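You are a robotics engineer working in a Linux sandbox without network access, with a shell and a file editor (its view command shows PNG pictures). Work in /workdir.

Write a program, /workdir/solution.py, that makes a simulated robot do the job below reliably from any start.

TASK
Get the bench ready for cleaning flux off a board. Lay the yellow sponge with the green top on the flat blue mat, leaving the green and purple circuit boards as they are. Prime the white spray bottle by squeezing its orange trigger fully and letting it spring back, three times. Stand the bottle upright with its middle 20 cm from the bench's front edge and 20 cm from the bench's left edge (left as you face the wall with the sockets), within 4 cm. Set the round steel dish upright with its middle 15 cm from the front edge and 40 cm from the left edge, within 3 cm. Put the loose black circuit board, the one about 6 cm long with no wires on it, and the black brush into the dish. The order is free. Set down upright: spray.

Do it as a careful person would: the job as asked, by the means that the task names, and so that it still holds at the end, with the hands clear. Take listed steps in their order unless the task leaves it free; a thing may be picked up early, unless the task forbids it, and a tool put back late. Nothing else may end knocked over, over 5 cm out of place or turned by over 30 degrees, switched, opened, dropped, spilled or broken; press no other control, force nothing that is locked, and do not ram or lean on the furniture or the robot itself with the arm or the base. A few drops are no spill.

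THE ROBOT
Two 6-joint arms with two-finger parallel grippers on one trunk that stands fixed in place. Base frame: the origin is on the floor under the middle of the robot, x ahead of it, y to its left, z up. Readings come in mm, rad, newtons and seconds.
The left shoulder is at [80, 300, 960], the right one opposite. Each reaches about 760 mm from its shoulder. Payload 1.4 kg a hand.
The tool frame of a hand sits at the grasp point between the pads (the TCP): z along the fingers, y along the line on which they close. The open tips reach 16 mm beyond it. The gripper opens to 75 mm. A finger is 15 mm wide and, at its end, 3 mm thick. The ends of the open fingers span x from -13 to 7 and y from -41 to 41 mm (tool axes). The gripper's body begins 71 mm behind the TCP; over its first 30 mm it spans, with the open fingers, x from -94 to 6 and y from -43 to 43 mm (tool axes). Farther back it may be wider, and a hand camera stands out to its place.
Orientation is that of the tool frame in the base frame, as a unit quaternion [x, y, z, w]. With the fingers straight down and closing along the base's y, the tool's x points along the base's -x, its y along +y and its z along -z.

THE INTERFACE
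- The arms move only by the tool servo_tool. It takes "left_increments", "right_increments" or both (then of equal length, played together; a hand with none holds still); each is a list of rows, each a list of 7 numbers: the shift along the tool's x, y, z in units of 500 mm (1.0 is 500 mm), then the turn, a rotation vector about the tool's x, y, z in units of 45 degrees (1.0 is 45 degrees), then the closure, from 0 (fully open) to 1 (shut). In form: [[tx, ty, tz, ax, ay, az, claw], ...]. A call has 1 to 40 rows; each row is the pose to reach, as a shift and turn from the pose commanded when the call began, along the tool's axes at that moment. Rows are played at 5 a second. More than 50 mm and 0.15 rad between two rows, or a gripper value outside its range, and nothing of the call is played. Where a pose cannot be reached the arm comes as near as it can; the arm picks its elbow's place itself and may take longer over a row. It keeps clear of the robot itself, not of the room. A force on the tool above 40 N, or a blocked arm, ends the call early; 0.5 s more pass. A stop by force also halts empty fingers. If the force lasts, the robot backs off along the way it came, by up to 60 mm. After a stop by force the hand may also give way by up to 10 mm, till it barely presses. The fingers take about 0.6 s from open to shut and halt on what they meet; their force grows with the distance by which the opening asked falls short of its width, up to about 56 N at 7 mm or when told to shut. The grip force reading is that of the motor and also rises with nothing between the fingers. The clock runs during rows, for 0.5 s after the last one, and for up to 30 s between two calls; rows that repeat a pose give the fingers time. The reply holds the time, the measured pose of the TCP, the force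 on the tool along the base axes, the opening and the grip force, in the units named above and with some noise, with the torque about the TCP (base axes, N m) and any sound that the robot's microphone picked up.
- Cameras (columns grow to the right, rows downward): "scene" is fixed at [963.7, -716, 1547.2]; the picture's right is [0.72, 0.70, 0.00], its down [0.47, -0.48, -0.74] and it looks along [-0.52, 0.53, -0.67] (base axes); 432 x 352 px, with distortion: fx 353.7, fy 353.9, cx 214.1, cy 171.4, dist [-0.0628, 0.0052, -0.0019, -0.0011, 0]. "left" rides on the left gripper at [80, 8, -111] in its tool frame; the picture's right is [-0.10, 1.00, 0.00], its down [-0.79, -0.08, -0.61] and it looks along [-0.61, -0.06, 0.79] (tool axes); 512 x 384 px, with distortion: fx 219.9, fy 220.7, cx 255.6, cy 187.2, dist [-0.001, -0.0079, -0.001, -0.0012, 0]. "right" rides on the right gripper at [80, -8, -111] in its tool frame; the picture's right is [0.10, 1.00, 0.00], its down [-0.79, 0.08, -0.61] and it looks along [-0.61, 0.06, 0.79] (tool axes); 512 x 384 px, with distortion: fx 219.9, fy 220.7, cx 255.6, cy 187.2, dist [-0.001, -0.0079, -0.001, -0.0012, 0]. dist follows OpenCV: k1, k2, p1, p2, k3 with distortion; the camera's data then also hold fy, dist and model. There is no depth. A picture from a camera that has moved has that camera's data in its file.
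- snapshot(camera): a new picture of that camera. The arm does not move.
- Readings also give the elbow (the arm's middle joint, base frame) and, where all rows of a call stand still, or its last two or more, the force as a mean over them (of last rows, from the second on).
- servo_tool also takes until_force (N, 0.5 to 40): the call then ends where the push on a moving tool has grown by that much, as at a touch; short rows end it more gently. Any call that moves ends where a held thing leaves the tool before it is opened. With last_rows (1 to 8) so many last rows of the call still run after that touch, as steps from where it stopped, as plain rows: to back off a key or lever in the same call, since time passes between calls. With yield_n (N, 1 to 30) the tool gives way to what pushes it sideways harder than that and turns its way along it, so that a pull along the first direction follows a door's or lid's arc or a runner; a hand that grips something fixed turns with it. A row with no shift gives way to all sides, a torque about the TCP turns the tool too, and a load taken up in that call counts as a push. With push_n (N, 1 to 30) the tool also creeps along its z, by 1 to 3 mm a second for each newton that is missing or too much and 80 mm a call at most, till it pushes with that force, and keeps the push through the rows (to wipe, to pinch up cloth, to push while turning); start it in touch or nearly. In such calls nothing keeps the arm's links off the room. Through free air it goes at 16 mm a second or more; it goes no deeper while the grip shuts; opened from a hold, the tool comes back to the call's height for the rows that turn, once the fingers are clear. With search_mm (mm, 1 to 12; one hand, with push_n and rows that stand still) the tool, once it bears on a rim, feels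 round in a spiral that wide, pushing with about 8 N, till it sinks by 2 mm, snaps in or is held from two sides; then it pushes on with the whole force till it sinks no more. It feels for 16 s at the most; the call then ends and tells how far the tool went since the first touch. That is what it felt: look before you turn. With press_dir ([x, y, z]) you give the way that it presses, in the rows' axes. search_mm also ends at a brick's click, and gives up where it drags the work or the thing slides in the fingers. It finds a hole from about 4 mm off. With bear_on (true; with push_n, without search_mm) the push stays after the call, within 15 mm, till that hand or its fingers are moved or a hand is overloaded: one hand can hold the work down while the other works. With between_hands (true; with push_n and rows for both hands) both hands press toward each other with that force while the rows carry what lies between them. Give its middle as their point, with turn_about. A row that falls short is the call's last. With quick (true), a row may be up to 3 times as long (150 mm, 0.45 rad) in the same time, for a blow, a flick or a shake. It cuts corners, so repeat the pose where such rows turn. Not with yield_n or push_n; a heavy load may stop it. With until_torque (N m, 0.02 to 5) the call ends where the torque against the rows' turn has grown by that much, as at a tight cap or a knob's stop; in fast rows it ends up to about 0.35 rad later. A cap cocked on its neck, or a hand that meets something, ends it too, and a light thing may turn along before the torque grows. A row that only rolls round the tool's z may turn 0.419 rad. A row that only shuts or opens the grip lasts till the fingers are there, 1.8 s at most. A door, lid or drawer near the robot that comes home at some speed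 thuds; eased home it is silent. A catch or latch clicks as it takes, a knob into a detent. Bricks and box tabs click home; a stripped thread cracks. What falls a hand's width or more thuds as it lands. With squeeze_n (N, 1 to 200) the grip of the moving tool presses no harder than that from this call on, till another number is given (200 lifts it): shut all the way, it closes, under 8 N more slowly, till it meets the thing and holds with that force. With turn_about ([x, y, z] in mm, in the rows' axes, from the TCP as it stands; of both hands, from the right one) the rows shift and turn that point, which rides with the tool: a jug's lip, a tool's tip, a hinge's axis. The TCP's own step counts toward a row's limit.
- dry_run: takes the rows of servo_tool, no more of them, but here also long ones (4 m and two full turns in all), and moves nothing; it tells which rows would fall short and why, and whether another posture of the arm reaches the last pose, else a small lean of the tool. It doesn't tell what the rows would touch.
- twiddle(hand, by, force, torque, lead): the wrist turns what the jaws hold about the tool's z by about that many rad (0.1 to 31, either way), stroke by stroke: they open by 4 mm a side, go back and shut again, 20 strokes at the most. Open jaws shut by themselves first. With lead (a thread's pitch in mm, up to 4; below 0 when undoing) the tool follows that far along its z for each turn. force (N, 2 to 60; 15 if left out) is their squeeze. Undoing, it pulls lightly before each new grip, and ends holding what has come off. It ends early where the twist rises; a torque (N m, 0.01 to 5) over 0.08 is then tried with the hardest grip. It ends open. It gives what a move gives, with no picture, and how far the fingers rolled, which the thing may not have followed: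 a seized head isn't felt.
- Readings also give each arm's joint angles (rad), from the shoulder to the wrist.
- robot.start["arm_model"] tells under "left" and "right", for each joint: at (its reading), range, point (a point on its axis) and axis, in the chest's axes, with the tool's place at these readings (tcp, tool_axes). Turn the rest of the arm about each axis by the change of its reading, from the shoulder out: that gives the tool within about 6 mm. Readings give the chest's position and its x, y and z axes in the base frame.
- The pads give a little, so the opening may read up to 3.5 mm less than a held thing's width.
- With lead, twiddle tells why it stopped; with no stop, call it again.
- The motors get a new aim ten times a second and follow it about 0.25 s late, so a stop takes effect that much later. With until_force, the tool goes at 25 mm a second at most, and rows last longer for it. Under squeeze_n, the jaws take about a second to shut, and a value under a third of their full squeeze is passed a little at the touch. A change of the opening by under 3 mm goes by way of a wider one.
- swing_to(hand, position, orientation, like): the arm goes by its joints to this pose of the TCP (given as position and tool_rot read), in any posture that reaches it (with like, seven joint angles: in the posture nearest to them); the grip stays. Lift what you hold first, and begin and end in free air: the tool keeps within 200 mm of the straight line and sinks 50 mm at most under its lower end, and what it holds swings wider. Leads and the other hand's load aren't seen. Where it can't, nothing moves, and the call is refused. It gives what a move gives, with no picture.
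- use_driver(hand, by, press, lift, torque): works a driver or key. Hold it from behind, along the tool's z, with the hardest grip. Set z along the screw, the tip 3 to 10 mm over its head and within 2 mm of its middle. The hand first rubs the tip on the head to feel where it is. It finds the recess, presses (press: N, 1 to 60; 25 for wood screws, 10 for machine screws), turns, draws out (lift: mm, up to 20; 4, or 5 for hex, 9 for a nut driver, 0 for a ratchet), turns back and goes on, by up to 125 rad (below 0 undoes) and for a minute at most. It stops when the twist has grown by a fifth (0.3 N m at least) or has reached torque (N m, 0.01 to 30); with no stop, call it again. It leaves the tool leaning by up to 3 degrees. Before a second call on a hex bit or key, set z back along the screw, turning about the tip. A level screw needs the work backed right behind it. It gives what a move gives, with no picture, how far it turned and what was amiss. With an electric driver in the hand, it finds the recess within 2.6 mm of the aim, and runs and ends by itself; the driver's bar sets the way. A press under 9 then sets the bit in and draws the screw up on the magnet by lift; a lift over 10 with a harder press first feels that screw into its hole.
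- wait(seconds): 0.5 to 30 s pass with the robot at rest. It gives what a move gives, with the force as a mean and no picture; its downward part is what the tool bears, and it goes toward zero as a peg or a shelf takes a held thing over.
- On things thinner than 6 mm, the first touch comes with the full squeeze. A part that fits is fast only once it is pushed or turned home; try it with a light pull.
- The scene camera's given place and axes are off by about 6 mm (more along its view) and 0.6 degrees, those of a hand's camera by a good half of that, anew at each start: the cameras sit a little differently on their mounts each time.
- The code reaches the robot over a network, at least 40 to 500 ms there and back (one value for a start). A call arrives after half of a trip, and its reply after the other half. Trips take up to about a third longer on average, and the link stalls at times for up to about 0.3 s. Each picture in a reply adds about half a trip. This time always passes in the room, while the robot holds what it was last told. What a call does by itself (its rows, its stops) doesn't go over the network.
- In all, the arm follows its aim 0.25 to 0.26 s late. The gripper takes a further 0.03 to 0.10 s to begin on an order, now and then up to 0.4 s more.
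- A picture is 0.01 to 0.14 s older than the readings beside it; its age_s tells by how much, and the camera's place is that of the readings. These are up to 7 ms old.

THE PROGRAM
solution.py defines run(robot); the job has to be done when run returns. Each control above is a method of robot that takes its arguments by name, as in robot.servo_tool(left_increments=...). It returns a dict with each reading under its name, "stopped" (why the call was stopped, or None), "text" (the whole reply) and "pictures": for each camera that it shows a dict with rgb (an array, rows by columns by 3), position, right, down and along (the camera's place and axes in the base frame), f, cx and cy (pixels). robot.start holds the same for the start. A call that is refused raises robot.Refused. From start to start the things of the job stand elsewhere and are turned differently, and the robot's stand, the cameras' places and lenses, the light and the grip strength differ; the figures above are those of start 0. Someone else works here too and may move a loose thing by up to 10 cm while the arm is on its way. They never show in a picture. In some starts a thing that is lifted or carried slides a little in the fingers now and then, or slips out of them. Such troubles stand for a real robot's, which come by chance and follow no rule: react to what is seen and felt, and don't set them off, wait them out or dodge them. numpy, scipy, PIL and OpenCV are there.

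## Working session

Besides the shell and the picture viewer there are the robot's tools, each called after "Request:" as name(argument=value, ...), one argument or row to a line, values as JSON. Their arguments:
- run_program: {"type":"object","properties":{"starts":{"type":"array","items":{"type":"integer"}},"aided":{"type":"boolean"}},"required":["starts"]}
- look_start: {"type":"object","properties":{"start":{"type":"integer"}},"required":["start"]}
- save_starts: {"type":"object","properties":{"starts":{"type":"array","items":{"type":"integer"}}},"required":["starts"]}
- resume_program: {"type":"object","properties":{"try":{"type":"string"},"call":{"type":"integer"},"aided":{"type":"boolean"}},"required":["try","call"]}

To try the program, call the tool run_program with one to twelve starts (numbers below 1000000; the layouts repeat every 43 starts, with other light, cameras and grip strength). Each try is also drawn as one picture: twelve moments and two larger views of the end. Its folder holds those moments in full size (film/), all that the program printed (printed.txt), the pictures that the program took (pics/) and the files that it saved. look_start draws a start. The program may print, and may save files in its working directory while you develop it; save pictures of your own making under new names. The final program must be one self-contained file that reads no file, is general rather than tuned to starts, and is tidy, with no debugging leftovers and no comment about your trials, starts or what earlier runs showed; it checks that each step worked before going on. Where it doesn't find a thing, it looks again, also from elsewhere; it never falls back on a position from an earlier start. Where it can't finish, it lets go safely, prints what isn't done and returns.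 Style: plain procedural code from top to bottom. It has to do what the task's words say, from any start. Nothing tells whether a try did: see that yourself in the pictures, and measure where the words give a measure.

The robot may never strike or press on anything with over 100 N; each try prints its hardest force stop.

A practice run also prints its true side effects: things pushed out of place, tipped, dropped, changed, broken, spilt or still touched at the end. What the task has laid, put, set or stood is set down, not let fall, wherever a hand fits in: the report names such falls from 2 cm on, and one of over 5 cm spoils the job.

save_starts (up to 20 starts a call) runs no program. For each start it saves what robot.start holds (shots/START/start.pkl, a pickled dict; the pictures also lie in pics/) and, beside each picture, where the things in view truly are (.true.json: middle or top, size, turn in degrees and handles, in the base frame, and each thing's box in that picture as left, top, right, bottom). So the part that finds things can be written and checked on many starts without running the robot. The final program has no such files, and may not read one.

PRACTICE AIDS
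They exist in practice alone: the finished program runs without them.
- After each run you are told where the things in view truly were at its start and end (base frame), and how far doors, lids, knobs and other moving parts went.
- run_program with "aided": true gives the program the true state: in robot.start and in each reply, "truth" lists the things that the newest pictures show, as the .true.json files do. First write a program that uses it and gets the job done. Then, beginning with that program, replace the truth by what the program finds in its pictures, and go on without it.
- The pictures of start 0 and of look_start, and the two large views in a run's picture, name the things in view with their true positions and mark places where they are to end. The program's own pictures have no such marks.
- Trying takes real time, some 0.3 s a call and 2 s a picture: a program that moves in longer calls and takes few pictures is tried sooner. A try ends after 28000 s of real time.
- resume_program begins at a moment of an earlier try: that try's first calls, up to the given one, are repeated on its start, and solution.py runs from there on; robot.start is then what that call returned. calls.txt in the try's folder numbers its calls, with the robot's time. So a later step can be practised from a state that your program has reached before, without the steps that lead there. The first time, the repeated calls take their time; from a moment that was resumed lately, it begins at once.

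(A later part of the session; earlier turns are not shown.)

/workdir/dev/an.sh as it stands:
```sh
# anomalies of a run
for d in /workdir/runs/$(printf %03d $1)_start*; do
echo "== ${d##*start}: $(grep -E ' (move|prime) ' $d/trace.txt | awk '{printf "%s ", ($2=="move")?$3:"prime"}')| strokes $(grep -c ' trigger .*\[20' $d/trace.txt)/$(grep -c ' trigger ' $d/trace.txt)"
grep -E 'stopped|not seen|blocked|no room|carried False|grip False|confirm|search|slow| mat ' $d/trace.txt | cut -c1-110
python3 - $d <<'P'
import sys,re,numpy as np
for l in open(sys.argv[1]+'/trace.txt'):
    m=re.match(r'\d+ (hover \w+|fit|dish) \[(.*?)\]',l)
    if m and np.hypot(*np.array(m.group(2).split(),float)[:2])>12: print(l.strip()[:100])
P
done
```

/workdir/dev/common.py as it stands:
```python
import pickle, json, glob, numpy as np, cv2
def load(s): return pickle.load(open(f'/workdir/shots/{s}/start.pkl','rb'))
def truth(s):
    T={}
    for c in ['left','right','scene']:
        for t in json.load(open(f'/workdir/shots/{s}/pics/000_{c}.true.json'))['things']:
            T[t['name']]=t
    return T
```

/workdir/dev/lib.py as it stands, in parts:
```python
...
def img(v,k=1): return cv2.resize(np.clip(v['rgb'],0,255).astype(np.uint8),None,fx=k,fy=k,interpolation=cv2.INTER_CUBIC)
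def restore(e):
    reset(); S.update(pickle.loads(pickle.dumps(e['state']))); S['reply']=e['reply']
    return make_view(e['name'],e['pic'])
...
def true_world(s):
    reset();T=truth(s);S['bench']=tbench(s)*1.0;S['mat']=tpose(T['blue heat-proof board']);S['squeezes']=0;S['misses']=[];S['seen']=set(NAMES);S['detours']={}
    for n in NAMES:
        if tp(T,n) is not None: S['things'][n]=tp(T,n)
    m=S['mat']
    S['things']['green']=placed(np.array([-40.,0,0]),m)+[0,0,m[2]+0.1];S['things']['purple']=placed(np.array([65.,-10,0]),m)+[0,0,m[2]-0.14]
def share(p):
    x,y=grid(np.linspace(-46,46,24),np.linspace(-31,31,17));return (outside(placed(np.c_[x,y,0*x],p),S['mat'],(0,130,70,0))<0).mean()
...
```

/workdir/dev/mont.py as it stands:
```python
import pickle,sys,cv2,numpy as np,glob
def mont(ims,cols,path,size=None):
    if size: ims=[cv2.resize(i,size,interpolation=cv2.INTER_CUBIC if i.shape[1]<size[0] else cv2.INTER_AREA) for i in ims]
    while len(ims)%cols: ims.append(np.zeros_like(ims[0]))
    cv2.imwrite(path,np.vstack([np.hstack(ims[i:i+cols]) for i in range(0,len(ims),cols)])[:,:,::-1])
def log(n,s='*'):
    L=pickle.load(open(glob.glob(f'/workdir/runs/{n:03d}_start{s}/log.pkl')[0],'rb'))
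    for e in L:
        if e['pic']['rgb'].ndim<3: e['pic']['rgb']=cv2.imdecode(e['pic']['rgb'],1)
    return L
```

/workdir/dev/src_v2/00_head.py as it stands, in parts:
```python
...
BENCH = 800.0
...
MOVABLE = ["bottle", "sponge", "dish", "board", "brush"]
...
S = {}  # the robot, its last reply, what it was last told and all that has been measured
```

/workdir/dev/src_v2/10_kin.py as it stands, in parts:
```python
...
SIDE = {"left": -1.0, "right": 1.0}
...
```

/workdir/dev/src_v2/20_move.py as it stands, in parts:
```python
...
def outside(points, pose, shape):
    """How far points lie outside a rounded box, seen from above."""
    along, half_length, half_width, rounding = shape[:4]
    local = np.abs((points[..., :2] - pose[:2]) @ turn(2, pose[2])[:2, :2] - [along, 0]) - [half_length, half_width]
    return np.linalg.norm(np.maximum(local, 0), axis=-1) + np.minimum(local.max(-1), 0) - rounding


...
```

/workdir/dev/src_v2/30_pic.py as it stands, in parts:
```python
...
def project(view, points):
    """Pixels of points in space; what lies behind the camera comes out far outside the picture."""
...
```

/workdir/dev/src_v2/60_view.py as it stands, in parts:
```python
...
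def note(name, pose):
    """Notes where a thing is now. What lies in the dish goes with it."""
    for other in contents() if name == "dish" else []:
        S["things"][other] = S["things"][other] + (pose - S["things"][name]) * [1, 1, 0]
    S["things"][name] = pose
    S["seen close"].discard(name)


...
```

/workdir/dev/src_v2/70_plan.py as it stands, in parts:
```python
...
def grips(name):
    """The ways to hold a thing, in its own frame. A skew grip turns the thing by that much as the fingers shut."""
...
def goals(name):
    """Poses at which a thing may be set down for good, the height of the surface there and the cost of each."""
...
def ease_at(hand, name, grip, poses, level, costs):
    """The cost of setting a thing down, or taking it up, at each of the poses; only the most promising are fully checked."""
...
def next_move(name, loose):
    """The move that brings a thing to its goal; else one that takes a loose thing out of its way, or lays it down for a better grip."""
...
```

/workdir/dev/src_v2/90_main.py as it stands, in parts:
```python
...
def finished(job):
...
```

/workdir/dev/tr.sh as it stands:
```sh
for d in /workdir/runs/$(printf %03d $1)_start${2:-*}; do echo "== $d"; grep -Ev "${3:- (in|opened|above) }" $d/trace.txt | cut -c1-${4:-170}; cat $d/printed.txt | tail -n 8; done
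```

Request:
run_program(
  starts=[4031,4032,4033,4034,4035,4036,4037,4038,4039,4040,4030,4029],
  aided=true,
)

```text
start 4031: the program ran to its end; ended at 462 s after 225 calls; force stops 0; side effects: none; picture: runs/035_start4031/film.png
truly, at the start (base frame, mm): sponge middle [378.0, 185.0, 816.0]; blue heat-proof board middle [675.0, 80.0, 802.0], turned -90.0 degrees; flux remover spray middle [487.0, 352.0, 912.0], turned -155.0 degrees; flux remover spray trigger middle [514.0, 365.0, 980.0], turned to -0.0 degrees (shut 0.0, open 20.0); bench left corner top [500.0, 170.0, 800.0], turned -90.0 degrees; parts dish middle [399.0, -101.0, 821.0], turned -113.0 degrees; spare controller board middle [655.0, -117.0, 806.0], turned -158.0 degrees; flux brush middle [536.0, -314.0, 805.0], turned 7.0 degrees; M3 screw middle [665.0, -214.0, 803.0], turned -160.0 degrees; black shrink sleeve middle [745.0, -220.0, 802.0], turned 10.0 degrees; red shrink sleeve middle [770.0, -180.0, 802.0], turned -25.0 degrees; purple pasted board middle [665.0, 15.0, 806.0], turned -98.0 degrees
truly, at the end (base frame, mm): sponge middle [654.0, 189.0, 820.0]; blue heat-proof board middle [675.0, 80.0, 802.0], turned -90.0 degrees; flux remover spray middle [528.0, 206.0, 912.0], turned 116.0 degrees; flux remover spray trigger middle [541.0, 178.0, 980.0], turned to -0.0 degrees (shut 0.0, open 20.0); bench left corner top [500.0, 170.0, 800.0], turned -90.0 degrees; parts dish middle [484.0, 9.0, 821.0], turned -110.0 degrees; spare controller board middle [501.0, -16.0, 820.0], turned -150.0 degrees; flux brush middle [484.0, 9.0, 838.0], turned 40.0 degrees
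truly, parts that move: flux remover spray trigger turns from 0 (shut) to 20 (open) degrees: -0 at the start, -0 to 20 on the way, -0 at the end; station heat dial turns from -80 (shut) to 80 (open) degrees: -80 at the start, -80 to -80 on the way, -80 at the end
All done.

start 4032: the program ran to its end; ended at 492 s after 222 calls; force stops 0; side effects: none; picture: runs/035_start4032/film.png
truly, at the start (base frame, mm): sponge middle [384.0, 119.0, 816.0]; blue heat-proof board middle [675.0, -60.0, 802.0], turned 92.0 degrees; flux remover spray middle [564.0, 208.0, 912.0], turned 136.0 degrees; flux remover spray trigger middle [586.0, 187.0, 980.0], turned to -0.0 degrees (shut 0.0, open 20.0); bench left corner top [500.0, 70.0, 800.0], turned -90.0 degrees; parts dish middle [469.0, -169.0, 821.0], turned 161.0 degrees; spare controller board middle [677.0, -215.0, 806.0], turned 17.0 degrees; flux brush middle [510.0, -464.0, 805.0], turned -157.0 degrees
truly, at the end (base frame, mm): sponge middle [627.0, -12.0, 820.0]; blue heat-proof board middle [675.0, -60.0, 802.0], turned 92.0 degrees; flux remover spray middle [530.0, 97.0, 912.0], turned -140.0 degrees; flux remover spray trigger middle [553.0, 116.0, 980.0], turned to -0.0 degrees (shut 0.0, open 20.0); bench left corner top [500.0, 70.0, 800.0], turned -90.0 degrees; parts dish middle [483.0, -90.0, 821.0], turned 165.0 degrees; spare controller board middle [472.0, -61.0, 820.0], turned 19.0 degrees; flux brush middle [476.0, -92.0, 831.0], turned -162.0 degrees
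truly, parts that move: flux remover spray trigger turns from 0 (shut) to 20 (open) degrees: -0 at the start, -0 to 20 on the way, -0 at the end; station heat dial turns from -80 (shut) to 80 (open) degrees: -80 at the start, -80 to -80 on the way, -80 at the end; hot plate power key slides from 0 (shut) to 2 (open) mm: -0 at the start, -0 to -0 on the way, -0 at the end; station power key slides from 0 (shut) to 2 (open) mm: -0 at the start, -0 to -0 on the way, -0 at the end
All done.

start 4033: the program ran to its end; ended at 561 s after 230 calls; force stops 0; side effects: none; picture: runs/035_start4033/film.png
truly, at the start (base frame, mm): sponge middle [438.0, 246.0, 816.0]; blue heat-proof board middle [699.0, -3.0, 802.0], turned -85.0 degrees; flux remover spray middle [621.0, 230.0, 912.0], turned 120.0 degrees; flux remover spray trigger middle [637.0, 203.0, 980.0], turned to -0.0 degrees (shut 0.0, open 20.0); bench left corner top [550.0, 170.0, 800.0], turned -90.0 degrees; parts dish middle [500.0, -200.0, 821.0], turned -90.0 degrees; spare controller board middle [653.0, -303.0, 806.0], turned 179.0 degrees; flux brush middle [585.0, -462.0, 805.0], turned 120.0 degrees; M3 screw middle [749.0, -191.0, 803.0], turned -50.0 degrees; purple pasted board middle [695.0, -69.0, 806.0], turned -93.0 degrees; green power board middle [695.0, 37.0, 809.0], turned -79.0 degrees; black shrink sleeve middle [795.0, -220.0, 802.0], turned 10.0 degrees; iron cord middle [805.0, 352.0, 806.0]; red shrink sleeve middle [820.0, -180.0, 802.0], turned -25.0 degrees
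truly, at the end (base frame, mm): sponge middle [665.0, 101.0, 820.0]; blue heat-proof board middle [699.0, -3.0, 802.0], turned -85.0 degrees; flux remover spray middle [579.0, 204.0, 912.0], turned -128.0 degrees; flux remover spray trigger middle [598.0, 228.0, 980.0], turned to -0.0 degrees (shut 0.0, open 20.0); bench left corner top [550.0, 170.0, 800.0], turned -90.0 degrees; parts dish middle [524.0, 11.0, 821.0], turned -91.0 degrees; spare controller board middle [544.0, -12.0, 820.0], turned -150.0 degrees; flux brush middle [519.0, 9.0, 831.0], turned -148.0 degrees
truly, parts that move: flux remover spray trigger turns from 0 (shut) to 20 (open) degrees: -0 at the start, -0 to 20 on the way, -0 at the end; station heat dial turns from -80 (shut) to 80 (open) degrees: -80 at the start, -80 to -80 on the way, -80 at the end
All done.

start 4034: the program ran to its end; ended at 499 s after 236 calls; force stops 0; side effects: none; picture: runs/035_start4034/film.png
truly, at the start (base frame, mm): sponge middle [433.0, 176.0, 816.0]; blue heat-proof board middle [725.0, 80.0, 802.0], turned -90.0 degrees; flux remover spray middle [458.0, 300.0, 912.0], turned -45.0 degrees; flux remover spray trigger middle [436.0, 322.0, 980.0], turned to -0.0 degrees (shut 0.0, open 20.0); bench left corner top [550.0, 170.0, 800.0], turned -90.0 degrees; parts dish middle [492.0, -238.0, 821.0], turned 119.0 degrees; spare controller board middle [636.0, -216.0, 806.0], turned 3.0 degrees; flux brush middle [517.0, -430.0, 805.0], turned -47.0 degrees
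truly, at the end (base frame, mm): sponge middle [703.0, 194.0, 820.0]; blue heat-proof board middle [725.0, 80.0, 802.0], turned -90.0 degrees; flux remover spray middle [571.0, 210.0, 912.0], turned -52.0 degrees; bench left corner top [550.0, 170.0, 800.0], turned -90.0 degrees; parts dish middle [526.0, 7.0, 821.0], turned 118.0 degrees; spare controller board middle [548.0, -16.0, 820.0], turned 30.0 degrees; flux brush middle [527.0, 7.0, 836.0], turned 40.0 degrees
truly, parts that move: flux remover spray trigger turns from 0 (shut) to 20 (open) degrees: -0 at the start, -0 to 20 on the way, -0 at the end; station heat dial turns from -80 (shut) to 80 (open) degrees: -80 at the start, -80 to -80 on the way, -80 at the end; station power key slides from 0 (shut) to 2 (open) mm: -0 at the start, -0 to -0 on the way, -0 at the end
All done.

start 4035: the program ran to its end; ended at 522 s after 227 calls; force stops 0; side effects: none; picture: runs/035_start4035/film.png
truly, at the start (base frame, mm): sponge middle [425.0, 192.0, 816.0]; blue heat-proof board middle [625.0, 80.0, 802.0], turned -90.0 degrees; flux remover spray middle [462.0, 326.0, 912.0], turned 41.0 degrees; flux remover spray trigger middle [439.0, 306.0, 980.0], turned to -0.0 degrees (shut 0.0, open 20.0); bench left corner top [450.0, 170.0, 800.0], turned -90.0 degrees; parts dish middle [351.0, -65.0, 821.0], turned 58.0 degrees; spare controller board middle [477.0, -214.0, 806.0], turned 80.0 degrees; flux brush middle [339.0, -306.0, 805.0], turned 14.0 degrees; M3 screw middle [615.0, -214.0, 803.0], turned -160.0 degrees; black shrink sleeve middle [695.0, -220.0, 802.0], turned 10.0 degrees; red shrink sleeve middle [720.0, -180.0, 802.0], turned -25.0 degrees; purple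 pasted board middle [615.0, 15.0, 806.0], turned -98.0 degrees; motor driver board middle [786.0, -473.0, 804.0], turned -12.0 degrees; solder reel middle [750.0, -61.0, 814.0], turned -90.0 degrees; black wire spool middle [800.0, -135.0, 814.0], turned -65.0 degrees
truly, at the end (base frame, mm): sponge middle [603.0, 192.0, 820.0]; blue heat-proof board middle [625.0, 80.0, 802.0], turned -90.0 degrees; flux remover spray middle [472.0, 216.0, 912.0], turned -50.0 degrees; flux remover spray trigger middle [453.0, 240.0, 980.0], turned to -0.0 degrees (shut 0.0, open 20.0); parts dish middle [437.0, 7.0, 821.0], turned 66.0 degrees; spare controller board middle [458.0, -16.0, 820.0], turned 40.0 degrees; flux brush middle [450.0, 16.0, 833.0], turned 28.0 degrees
truly, parts that move: flux remover spray trigger turns from 0 (shut) to 20 (open) degrees: -0 at the start, -0 to 20 on the way, -0 at the end; station power key slides from 0 (shut) to 2 (open) mm: -0 at the start, -0 to -0 on the way, -0 at the end; station heat dial turns from -80 (shut) to 80 (open) degrees: -80 at the start, -80 to -80 on the way, -80 at the end; fan rotor turns from 0 (shut) to 360 (open) degrees: -0 at the start, -0 to -0 on the way, -0 at the end
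All done.

start 4036: the program ran to its end; ended at 500 s after 221 calls; force stops 0; side effects: none; picture: runs/035_start4036/film.png
truly, at the start (base frame, mm): sponge middle [444.0, 88.0, 816.0]; blue heat-proof board middle [675.0, 30.0, 802.0], turned -90.0 degrees; flux remover spray middle [431.0, 309.0, 912.0], turned -9.0 degrees; flux remover spray trigger middle [400.0, 314.0, 980.0], turned to -0.0 degrees (shut 0.0, open 20.0); bench left corner top [500.0, 120.0, 800.0], turned -90.0 degrees; parts dish middle [411.0, -125.0, 821.0], turned -46.0 degrees; spare controller board middle [569.0, -236.0, 806.0], turned 170.0 degrees; flux brush middle [381.0, -381.0, 805.0], turned 36.0 degrees
truly, at the end (base frame, mm): sponge middle [653.0, 139.0, 820.0]; blue heat-proof board middle [675.0, 30.0, 802.0], turned -90.0 degrees; flux remover spray middle [529.0, 142.0, 912.0], turned 37.0 degrees; flux remover spray trigger middle [505.0, 124.0, 980.0], turned to -0.0 degrees (shut 0.0, open 20.0); bench left corner top [500.0, 120.0, 800.0], turned -90.0 degrees; parts dish middle [482.0, -41.0, 821.0], turned -40.0 degrees; spare controller board middle [472.0, -8.0, 820.0], turned -150.0 degrees; flux brush middle [493.0, -36.0, 832.0], turned 32.0 degrees
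truly, parts that move: flux remover spray trigger turns from 0 (shut) to 20 (open) degrees: -0 at the start, -0 to 20 on the way, -0 at the end; hot plate power key slides from 0 (shut) to 2 (open) mm: -0 at the start, -0 to -0 on the way, -0 at the end; station heat dial turns from -80 (shut) to 80 (open) degrees: -80 at the start, -80 to -80 on the way, -80 at the end
All done.

start 4037: the program ran to its end; ended at 528 s after 218 calls; force stops 0; side effects: none; picture: runs/035_start4037/film.png
truly, at the start (base frame, mm): sponge middle [531.0, 154.0, 816.0]; blue heat-proof board middle [675.0, 80.0, 802.0], turned -90.0 degrees; flux remover spray middle [519.0, 318.0, 912.0], turned 14.0 degrees; flux remover spray trigger middle [489.0, 311.0, 980.0], turned to -0.0 degrees (shut 0.0, open 20.0); bench left corner top [500.0, 170.0, 800.0], turned -90.0 degrees; parts dish middle [430.0, -128.0, 821.0], turned 165.0 degrees; spare controller board middle [572.0, -167.0, 806.0], turned 3.0 degrees; flux brush middle [549.0, -292.0, 805.0], turned -170.0 degrees; M3 screw middle [665.0, -214.0, 803.0], turned -160.0 degrees; black shrink sleeve middle [745.0, -220.0, 802.0], turned 10.0 degrees; red shrink sleeve middle [770.0, -180.0, 802.0], turned -25.0 degrees; purple pasted board middle [665.0, 15.0, 806.0], turned -98.0 degrees
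truly, at the end (base frame, mm): sponge middle [705.0, -36.0, 820.0]; blue heat-proof board middle [675.0, 80.0, 802.0], turned -90.0 degrees; flux remover spray middle [523.0, 201.0, 912.0], turned 7.0 degrees; flux remover spray trigger middle [493.0, 197.0, 980.0], turned to -0.0 degrees (shut 0.0, open 20.0); bench left corner top [500.0, 170.0, 800.0], turned -90.0 degrees; parts dish middle [484.0, 8.0, 821.0], turned 170.0 degrees; spare controller board middle [507.0, -16.0, 820.0], turned 29.0 degrees; flux brush middle [494.0, 17.0, 836.0], turned -126.0 degrees
truly, parts that move: flux remover spray trigger turns from 0 (shut) to 20 (open) degrees: -0 at the start, -0 to 20 on the way, -0 at the end; station heat dial turns from -80 (shut) to 80 (open) degrees: -80 at the start, -80 to -80 on the way, -80 at the end; station power key slides from 0 (shut) to 2 (open) mm: -0 at the start, -0 to -0 on the way, -0 at the end
All done.

start 4038: the program ran to its end; ended at 646 s after 265 calls; force stops 0; side effects: none; picture: runs/035_start4038/film.png
truly, at the start (base frame, mm): sponge middle [502.0, 72.0, 816.0]; blue heat-proof board middle [675.0, 30.0, 802.0], turned -90.0 degrees; flux remover spray middle [535.0, 231.0, 912.0], turned -33.0 degrees; flux remover spray trigger middle [509.0, 248.0, 980.0], turned to -0.0 degrees (shut 0.0, open 20.0); bench left corner top [500.0, 120.0, 800.0], turned -90.0 degrees; parts dish middle [467.0, -135.0, 821.0], turned 161.0 degrees; spare controller board middle [601.0, -384.0, 806.0], turned -170.0 degrees; flux brush middle [513.0, -545.0, 805.0], turned 70.0 degrees
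truly, at the end (base frame, mm): sponge middle [648.0, 144.0, 820.0]; blue heat-proof board middle [675.0, 30.0, 802.0], turned -90.0 degrees; flux remover spray middle [520.0, 154.0, 912.0], turned 22.0 degrees; flux remover spray trigger middle [492.0, 143.0, 980.0], turned to -0.0 degrees (shut 0.0, open 20.0); bench left corner top [500.0, 120.0, 800.0], turned -90.0 degrees; parts dish middle [471.0, -48.0, 821.0], turned 150.0 degrees; spare controller board middle [492.0, -76.0, 820.0], turned -152.0 degrees; flux brush middle [470.0, -49.0, 837.0], turned -160.0 degrees
truly, parts that move: flux remover spray trigger turns from 0 (shut) to 20 (open) degrees: -0 at the start, -0 to 20 on the way, -0 at the end; station heat dial turns from -80 (shut) to 80 (open) degrees: -80 at the start, -80 to -80 on the way, -80 at the end; station power key slides from 0 (shut) to 2 (open) mm: -0 at the start, -0 to -0 on the way, -0 at the end
All done.

start 4039: the program ran to its end; ended at 537 s after 246 calls; force stops 0; side effects: none; picture: runs/035_start4039/film.png
truly, at the start (base frame, mm): sponge middle [370.0, 205.0, 816.0]; blue heat-proof board middle [675.0, 130.0, 802.0], turned -90.0 degrees; flux remover spray middle [525.0, 297.0, 912.0], turned -119.0 degrees; flux remover spray trigger middle [540.0, 324.0, 980.0], turned to -0.0 degrees (shut 0.0, open 20.0); bench left corner top [500.0, 220.0, 800.0], turned -90.0 degrees; parts dish middle [430.0, -136.0, 821.0], turned -167.0 degrees; spare controller board middle [636.0, -47.0, 806.0], turned -99.0 degrees; flux brush middle [408.0, -307.0, 805.0], turned -25.0 degrees; black shrink sleeve middle [745.0, -170.0, 802.0], turned 10.0 degrees; red shrink sleeve middle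 [770.0, -130.0, 802.0], turned -25.0 degrees
truly, at the end (base frame, mm): sponge middle [652.0, 242.0, 820.0]; blue heat-proof board middle [675.0, 130.0, 802.0], turned -90.0 degrees; flux remover spray middle [530.0, 255.0, 912.0], turned -131.0 degrees; flux remover spray trigger middle [550.0, 278.0, 980.0], turned to -0.0 degrees (shut 0.0, open 20.0); bench left corner top [500.0, 220.0, 800.0], turned -90.0 degrees; parts dish middle [482.0, 55.0, 821.0], turned -158.0 degrees; spare controller board middle [471.0, 83.0, 820.0], turned -143.0 degrees; flux brush middle [482.0, 56.0, 838.0], turned 30.0 degrees
truly, parts that move: flux remover spray trigger turns from 0 (shut) to 20 (open) degrees: -0 at the start, -0 to 20 on the way, -0 at the end; fume fan power key slides from 0 (shut) to 2 (open) mm: -0 at the start, -0 to -0 on the way, -0 at the end; hot plate power key slides from 0 (shut) to 2 (open) mm: -0 at the start, -0 to -0 on the way, -0 at the end; station heat dial turns from -80 (shut) to 80 (open) degrees: -80 at the start, -80 to -80 on the way, -80 at the end; station power key slides from 0 (shut) to 2 (open) mm: -0 at the start, -0 to -0 on the way, -0 at the end
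All done.

start 4040: the program ran to its end; ended at 499 s after 238 calls; force stops 0; side effects: none; picture: runs/035_start4040/film.png
truly, at the start (base frame, mm): sponge middle [391.0, 281.0, 816.0]; blue heat-proof board middle [675.0, 230.0, 802.0], turned -90.0 degrees; flux remover spray middle [384.0, 470.0, 912.0], turned 102.0 degrees; flux remover spray trigger middle [390.0, 440.0, 980.0], turned to -0.0 degrees (shut 0.0, open 20.0); bench left corner top [500.0, 320.0, 800.0], turned -90.0 degrees; parts dish middle [460.0, 28.0, 821.0], turned 158.0 degrees; spare controller board middle [584.0, -188.0, 806.0], turned -80.0 degrees; flux brush middle [588.0, -297.0, 805.0], turned -106.0 degrees; clear balance plug middle [766.0, -474.0, 848.0], turned -151.0 degrees; LED strip offcut middle [744.0, -512.0, 804.0]; black sleeved pack cable middle [754.0, -512.0, 834.0]; black shrink sleeve middle [745.0, -70.0, 802.0], turned 10.0 degrees; green power board middle [675.0, 270.0, 809.0], turned -84.0 degrees; purple pasted board middle [665.0, 165.0, 806.0], turned -98.0 degrees; purple battery pack middle [769.0, -545.0, 843.0], turned -88.0 degrees; motor driver board middle [836.0, -323.0, 804.0], turned -12.0 degrees
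truly, at the end (base frame, mm): sponge middle [652.0, 340.0, 820.0]; blue heat-proof board middle [675.0, 230.0, 802.0], turned -90.0 degrees; flux remover spray middle [526.0, 352.0, 912.0], turned -36.0 degrees; bench left corner top [500.0, 320.0, 800.0], turned -90.0 degrees; parts dish middle [480.0, 153.0, 821.0], turned 165.0 degrees; spare controller board middle [514.0, 148.0, 820.0], turned -127.0 degrees; flux brush middle [481.0, 152.0, 837.0], turned -119.0 degrees
truly, parts that move: flux remover spray trigger turns from 0 (shut) to 20 (open) degrees: -0 at the start, -0 to 20 on the way, -0 at the end; station heat dial turns from -80 (shut) to 80 (open) degrees: -80 at the start, -80 to -80 on the way, -80 at the end
All done.

start 4030: the program ran to its end; ended at 508 s after 220 calls; force stops 0; side effects: none; picture: runs/035_start4030/film.png
truly, at the start (base frame, mm): sponge middle [426.0, 202.0, 816.0]; blue heat-proof board middle [725.0, 80.0, 802.0], turned -90.0 degrees; flux remover spray middle [595.0, 268.0, 912.0], turned -166.0 degrees; flux remover spray trigger middle [625.0, 275.0, 980.0], turned to -0.0 degrees (shut 0.0, open 20.0); bench left corner top [550.0, 170.0, 800.0], turned -90.0 degrees; parts dish middle [485.0, -158.0, 821.0], turned 176.0 degrees; spare controller board middle [582.0, -285.0, 806.0], turned -145.0 degrees; flux brush middle [459.0, -401.0, 805.0], turned 50.0 degrees
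truly, at the end (base frame, mm): sponge middle [705.0, 189.0, 820.0]; blue heat-proof board middle [725.0, 80.0, 802.0], turned -90.0 degrees; flux remover spray middle [583.0, 205.0, 912.0], turned -125.0 degrees; flux remover spray trigger middle [601.0, 230.0, 980.0], turned to -0.0 degrees (shut 0.0, open 20.0); bench left corner top [550.0, 170.0, 800.0], turned -90.0 degrees; parts dish middle [533.0, 9.0, 821.0], turned 179.0 degrees; spare controller board middle [553.0, -15.0, 820.0], turned -150.0 degrees; flux brush middle [533.0, 10.0, 838.0], turned 40.0 degrees
truly, parts that move: flux remover spray trigger turns from 0 (shut) to 20 (open) degrees: -0 at the start, -0 to 20 on the way, -0 at the end; station heat dial turns from -80 (shut) to 80 (open) degrees: -80 at the start, -80 to -80 on the way, -80 at the end
All done.

start 4029: the program ran to its end; ended at 703 s after 258 calls; force stops 0; side effects: none; picture: runs/035_start4029/film.png
truly, at the start (base frame, mm): sponge middle [573.0, 195.0, 816.0]; blue heat-proof board middle [725.0, 80.0, 802.0], turned -90.0 degrees; flux remover spray middle [461.0, 361.0, 912.0], turned 159.0 degrees; flux remover spray trigger middle [489.0, 350.0, 980.0], turned to -0.0 degrees (shut 0.0, open 20.0); bench left corner top [550.0, 170.0, 800.0], turned -90.0 degrees; parts dish middle [474.0, -152.0, 821.0], turned -87.0 degrees; spare controller board middle [631.0, -132.0, 806.0], turned 137.0 degrees; flux brush middle [611.0, -369.0, 805.0], turned -86.0 degrees; black shrink sleeve middle [795.0, -220.0, 802.0], turned 10.0 degrees; red shrink sleeve middle [820.0, -180.0, 802.0], turned -25.0 degrees
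truly, at the end (base frame, mm): sponge middle [677.0, 182.0, 820.0]; blue heat-proof board middle [725.0, 80.0, 802.0], turned -90.0 degrees; flux remover spray middle [577.0, 211.0, 912.0], turned 113.0 degrees; flux remover spray trigger middle [588.0, 182.0, 980.0], turned to -0.0 degrees (shut 0.0, open 20.0); bench left corner top [550.0, 170.0, 800.0], turned -90.0 degrees; parts dish middle [536.0, 11.0, 821.0], turned -76.0 degrees; spare controller board middle [565.0, -8.0, 820.0], turned -150.0 degrees; flux brush middle [536.0, 13.0, 837.0], turned 30.0 degrees
truly, parts that move: flux remover spray trigger turns from 0 (shut) to 20 (open) degrees: -0 at the start, -0 to 20 on the way, -0 at the end; station heat dial turns from -80 (shut) to 80 (open) degrees: -80 at the start, -80 to -80 on the way, -80 at the end
All done.
```

```bash
cd /workdir; sh dev/an.sh 35; grep -h 'in dish brush' runs/035*/trace.txt | awk '{printf "%.2f ",$5}'; cd dev; cat > k21.py <<'E'
from lib import *
ims=[]
for s in (4037,4032):
    L=log(35,s)
    for e in L:
        if e['tag']=='left sponge' or e['tag']=='final':
            v=restore(e);im=img(v,1 if e['name']!='scene' else 3)
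            if e['name']=='scene':
                c=project(v,np.r_[S['mat'][:2]-[60,0],BENCH])*3;im=cv2.getRectSubPix(im,(512,384),(float(c[0]),float(c[1])))
            ims.append(im)
cv2.imwrite('a.png',np.vstack([np.hstack(ims[:2]),np.hstack(ims[-2:])])[...,::-1])
E
python3 k21.py
```

```text
== 4029: sponge bottle prime dish board board brush | strokes 3/3
149 search board
== 4030: sponge bottle prime dish board brush | strokes 3/3
== 4031: sponge bottle prime dish board brush | strokes 3/3
== 4032: sponge bottle prime dish board brush | strokes 3/3
== 4033: sponge bottle prime dish board brush | strokes 3/3
339 hover dish [-13.9   7.5   0. ]
== 4034: sponge bottle prime dish board brush | strokes 3/3
== 4035: sponge sponge bottle prime dish board brush | strokes 3/3
129 hover sponge [11.7 17.6 -1.6]
== 4036: sponge bottle prime dish board brush | strokes 3/3
247 fit [ 9.4  8.5 -0.1] 0.864828
== 4037: sponge bottle prime dish board brush | strokes 3/3
== 4038: bottle sponge bottle prime dish board brush | strokes 3/3
== 4039: sponge bottle prime dish board board brush | strokes 3/3
363 blocked [-3.6 -1.  -7. ]
== 4040: sponge bottle prime dish board brush | strokes 3/3
0.95 0.89 0.70 0.79 0.69 0.92 0.75 1.00 0.85 0.92 0.84 0.64 
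```

View /workdir/dev/a.png

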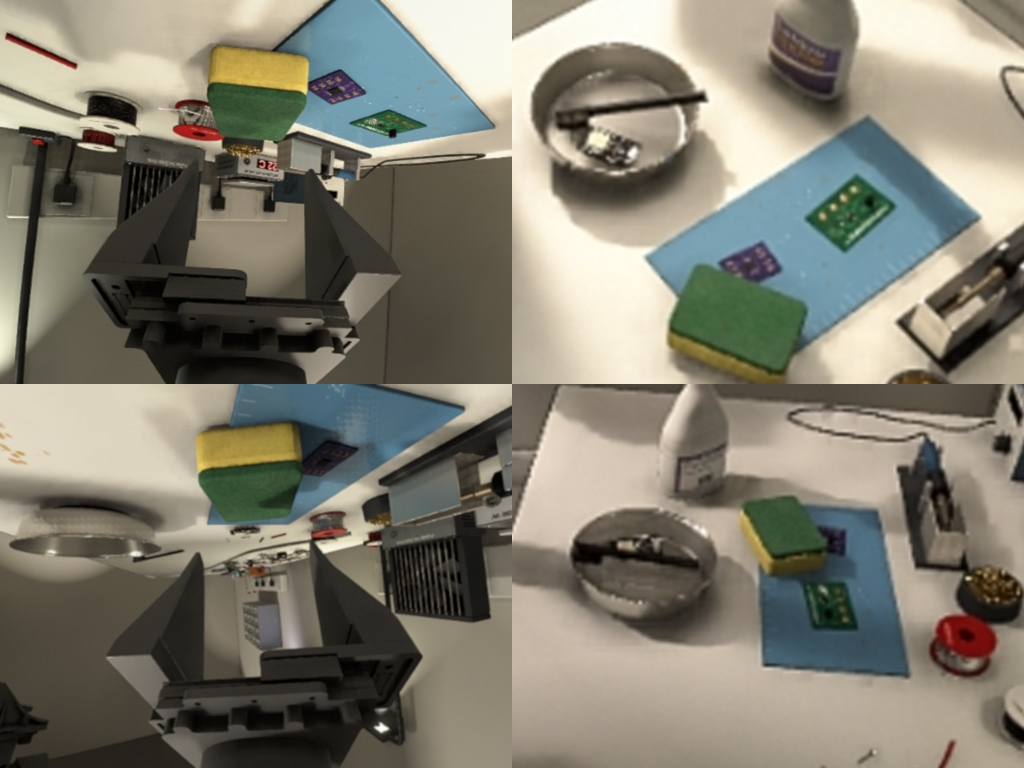

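```bash
cd /workdir; sh dev/tr.sh 35 4029 'seg|lifted|above|settled|down|opened|check' 120 | grep -A9 -m1 'move board'; sh dev/tr.sh 35 4039 'seg|lifted|above|settled|down|opened|check' 120 | grep -A4 -m1 'move board'; awk '$1>=348 && $1<=366' runs/035_start4039/joints.txt | cut -d' ' -f1-4,7,10; cd dev; cat > k22.py <<'E'
from lib import *
import lib
from multiprocessing import Pool
def one(s):
    true_world(s);S['seen']=set(S['things']);t=goals('sponge')
    best=[]
    for hand in SIDE:
        for g in grips('sponge'):
            c=g['cost']+ease_at(hand,'sponge',g,*t)
            if np.isfinite(c.min()): best.append((c.min(),share(t[0][c.argmin()])))
    seq=[]
    for k in range(4):
        m=next_move('sponge',MOVABLE);note(m['name'],m['goal']);seq.append(m['name'][:2]+m['hand'][0])
        if finished('sponge'): break
    p=S['things']['sponge'];ins=-outside(p,S['mat'],(0,130,70,0))
    return f"{s}: {'+'.join(seq)} {share(p):.2f}/{min(best)[1]:.2f} in{ins:.0f} c{m['cost']:.1f}/{min(best)[0]:.1f}"
if __name__=='__main__':
    with Pool(2) as p: print(" | ".join(p.map(one,range(42))))
E
time python3 k22.py
```

```text
505 move board right [ 620.4 -134.6    1.7] [503.   21.8   1.2] 1.89 0.55 52 58.00
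520 hover board [3.2 6.6 0.7]
532 move board right [ 623.6 -128.     2.4] [547.7 -15.7   3.7] 2.51 0.70 29 58.00
546 hover board [-1.   0.9 -0. ]
552 hover board [-1.3 -2.   0. ]
565 grip True 28.30 27.40 [-2.  -0.2 -0. ]
574 carried True 28.30 [ 0.  -1.  -1.6]
574 dish [-3.3  4.9  0. ]
607 in dish board 0.8919007
607 move brush right [ 604.4 -365.3    4.8] [533.2  12.3   0.5] 1.94 0.80 9 58.00
346 move board right [636.6 -49.    1.4] [461.   76.5   0.7] 2.37 0.80 29 58.00
355 hover board [-2.7  2.9  0. ]
363 blocked [-3.6 -1.  -7. ]
373 move board right [633.9 -46.2   1.4] [461.   76.5   0.7] 3.18 0.80 29 58.00
383 hover board [ 0.2 -0.5 -0. ]
355.2 r n25 [308,966,934,528,1084,-544] [-1,-3,-4,4,5,3] [0.8,-1.1,2.4]
359.0 r n4 [321,1015,935,481,1079,-552] [-3,-4,0,-3,-2,-1] [1.5,-0.8,3.0]
360.4 r n2 [321,1015,935,481,1079,-552] [0,1,4,2,5,-1] [-1.1,-1.0,-2.2]
361.7 r n2 [321,1015,935,481,1079,-552] [0,10,-6,-5,-4,-5] [1.1,1.1,-2.7]
363.4 r n2 [321,1015,935,481,1079,-552] [0,3,16,-3,1,2] [-3.6,-1.0,-7.0]
365.0 r n4 [311,967,929,539,1074,-560] [5,5,1,4,3,1] [-2.1,1.6,-3.6]
365.9 r n1 [311,967,929,539,1074,-560] [5,5,1,4,1,1] [-2.3,1.9,-3.5]
0: spl 0.68/0.68 in14 c5.6/5.5 | 1: spl 0.77/0.77 in18 c4.9/4.8 | 2: spl 0.77/0.77 in18 c4.9/4.9 | 3: spl 0.77/0.77 in18 c5.0/4.9 | 4: spl 0.77/0.77 in18 c5.0/4.9 | 5: spl 0.77/0.77 in18 c5.1/4.9 | 6: spr 0.64/0.64 in10 c6.3/6.2 | 7: spr 0.64/0.77 in10 c6.8/4.8 | 8: spl 0.76/0.76 in18 c5.2/5.1 | 9: spl 0.77/0.77 in18 c4.8/4.8 | 10: spl 0.77/0.77 in18 c4.8/4.6 | 11: spl 0.77/0.77 in18 c4.9/4.8 | 12: spl 0.76/0.76 in18 c5.0/5.0 | 13: spl 0.77/0.77 in18 c4.9/4.9 | 14: spl 0.77/0.77 in18 c5.0/4.8 | 15: spl 0.77/0.77 in18 c4.9/4.9 | 16: spr 0.63/0.72 in10 c7.0/5.0 | 17: spl 0.77/0.77 in18 c4.9/4.9 | 18: spl 0.65/0.72 in14 c6.5/5.6 | 19: spl 0.77/0.77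 in18 c4.9/4.9 | 20: spl 0.77/0.77 in18 c4.8/4.5 | 21: spl 0.77/0.77 in18 c4.7/4.5 | 22: spr 0.63/0.65 in10 c7.5/6.9 | 23: spl 0.77/0.77 in18 c4.9/4.9 | 24: bol+spl 0.68/0.73 in14 c5.6/5.8 | 25: bol+spl 0.77/0.77 in18 c4.9/4.8 | 26: spl 0.76/0.77 in18 c6.9/4.8 | 27: spl 0.77/0.77 in18 c4.9/4.6 | 28: spr 0.64/0.76 in10 c6.4/4.8 | 29: spl 0.77/0.77 in18 c5.1/4.9 | 30: spl 0.64/0.77 in22 c11.0/4.9 | 31: spl 0.77/0.77 in18 c5.1/4.9 | 32: spl 0.77/0.77 in18 c4.8/4.8 | 33: spl 0.83/0.83 in22 c4.1/3.9 | 34: spl 0.76/0.76 in18 c5.0/4.9 | 35: spl 0.77/0.77 in18 c5.0/4.9 | 36: spl 0.77/0.77 in18 c4.5/4.5 | 37: spl 0.77/0.77 in18 c4.8/4.8 | 38: spl 0.77/0.77 in18 c6.6/4.8 | 39: bol+spl 0.77/0.77 in18 c5.1/4.8 | 40: spl 0.76/0.76 in18 c5.4/5.2 | 41: spl 0.77/0.77 in18 c4.8/4.6
real	1m44.173s
user	2m50.913s
sys	0m8.113s
```

```bash
cd /workdir; ls; ls dev | head -80; wc -l src/*; cat dev/final.sh; cat dev/mk.sh
```

```text
__pycache__
dev
pics
runs
shots
solution.py
src
start0
a.png
aid.py
an.sh
b.png
b1.py
base.py
c1.py
cal1.pkl
cal1.py
cal2.py
cal3.py
cal4.py
common.py
d1.py
e1.py
e2.py
e3.py
e4.py
e5.py
e6.py
ed.py
exp.py
exp_block.py
exp_settle.py
f1.py
f2.py
f3.py
f4.py
fake.py
final.sh
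force.py
g1.py
geo.py
hist.py
indish.pkl
j1.py
j2.py
j3.py
j4.py
k1.py
k10.pkl
k10.py
k11.py
k12.py
k13.pkl
k13.py
k13.txt
k14.py
k15.pkl
k15.py
k16.pkl
k16.py
k17.py
k18.py
k19.py
k2.py
k20.py
k21.py
k22.py
k3.py
k4.py
k5.py
k6.py
k7.py
k8.py
k9.pkl
k9.py
kin0.py
lib.py
m0.png
m12.png
m18.png
m24.png
m6.png
mk.sh
mkexp.py
mont.py
o1.txt
o2.txt
p1.py
   19 src/00_head.py
  123 src/10_kin.py
  251 src/20_move.py
  168 src/30_pic.py
  219 src/40_bench.py
  291 src/50_things.py
  119 src/60_view.py
  297 src/70_plan.py
  230 src/80_do.py
  125 src/90_main.py
 1842 total
cd /workdir; cat src/[0-9]*.py | grep -v '# debug$' | python3 -c "import sys;print(sys.stdin.read().rstrip())" > solution.py; python3 -m py_compile solution.py; wc solution.py
cd /workdir; cat src/[0-9]*.py dev/aid.py "$@" > solution.py; python3 -m py_compile solution.py
```

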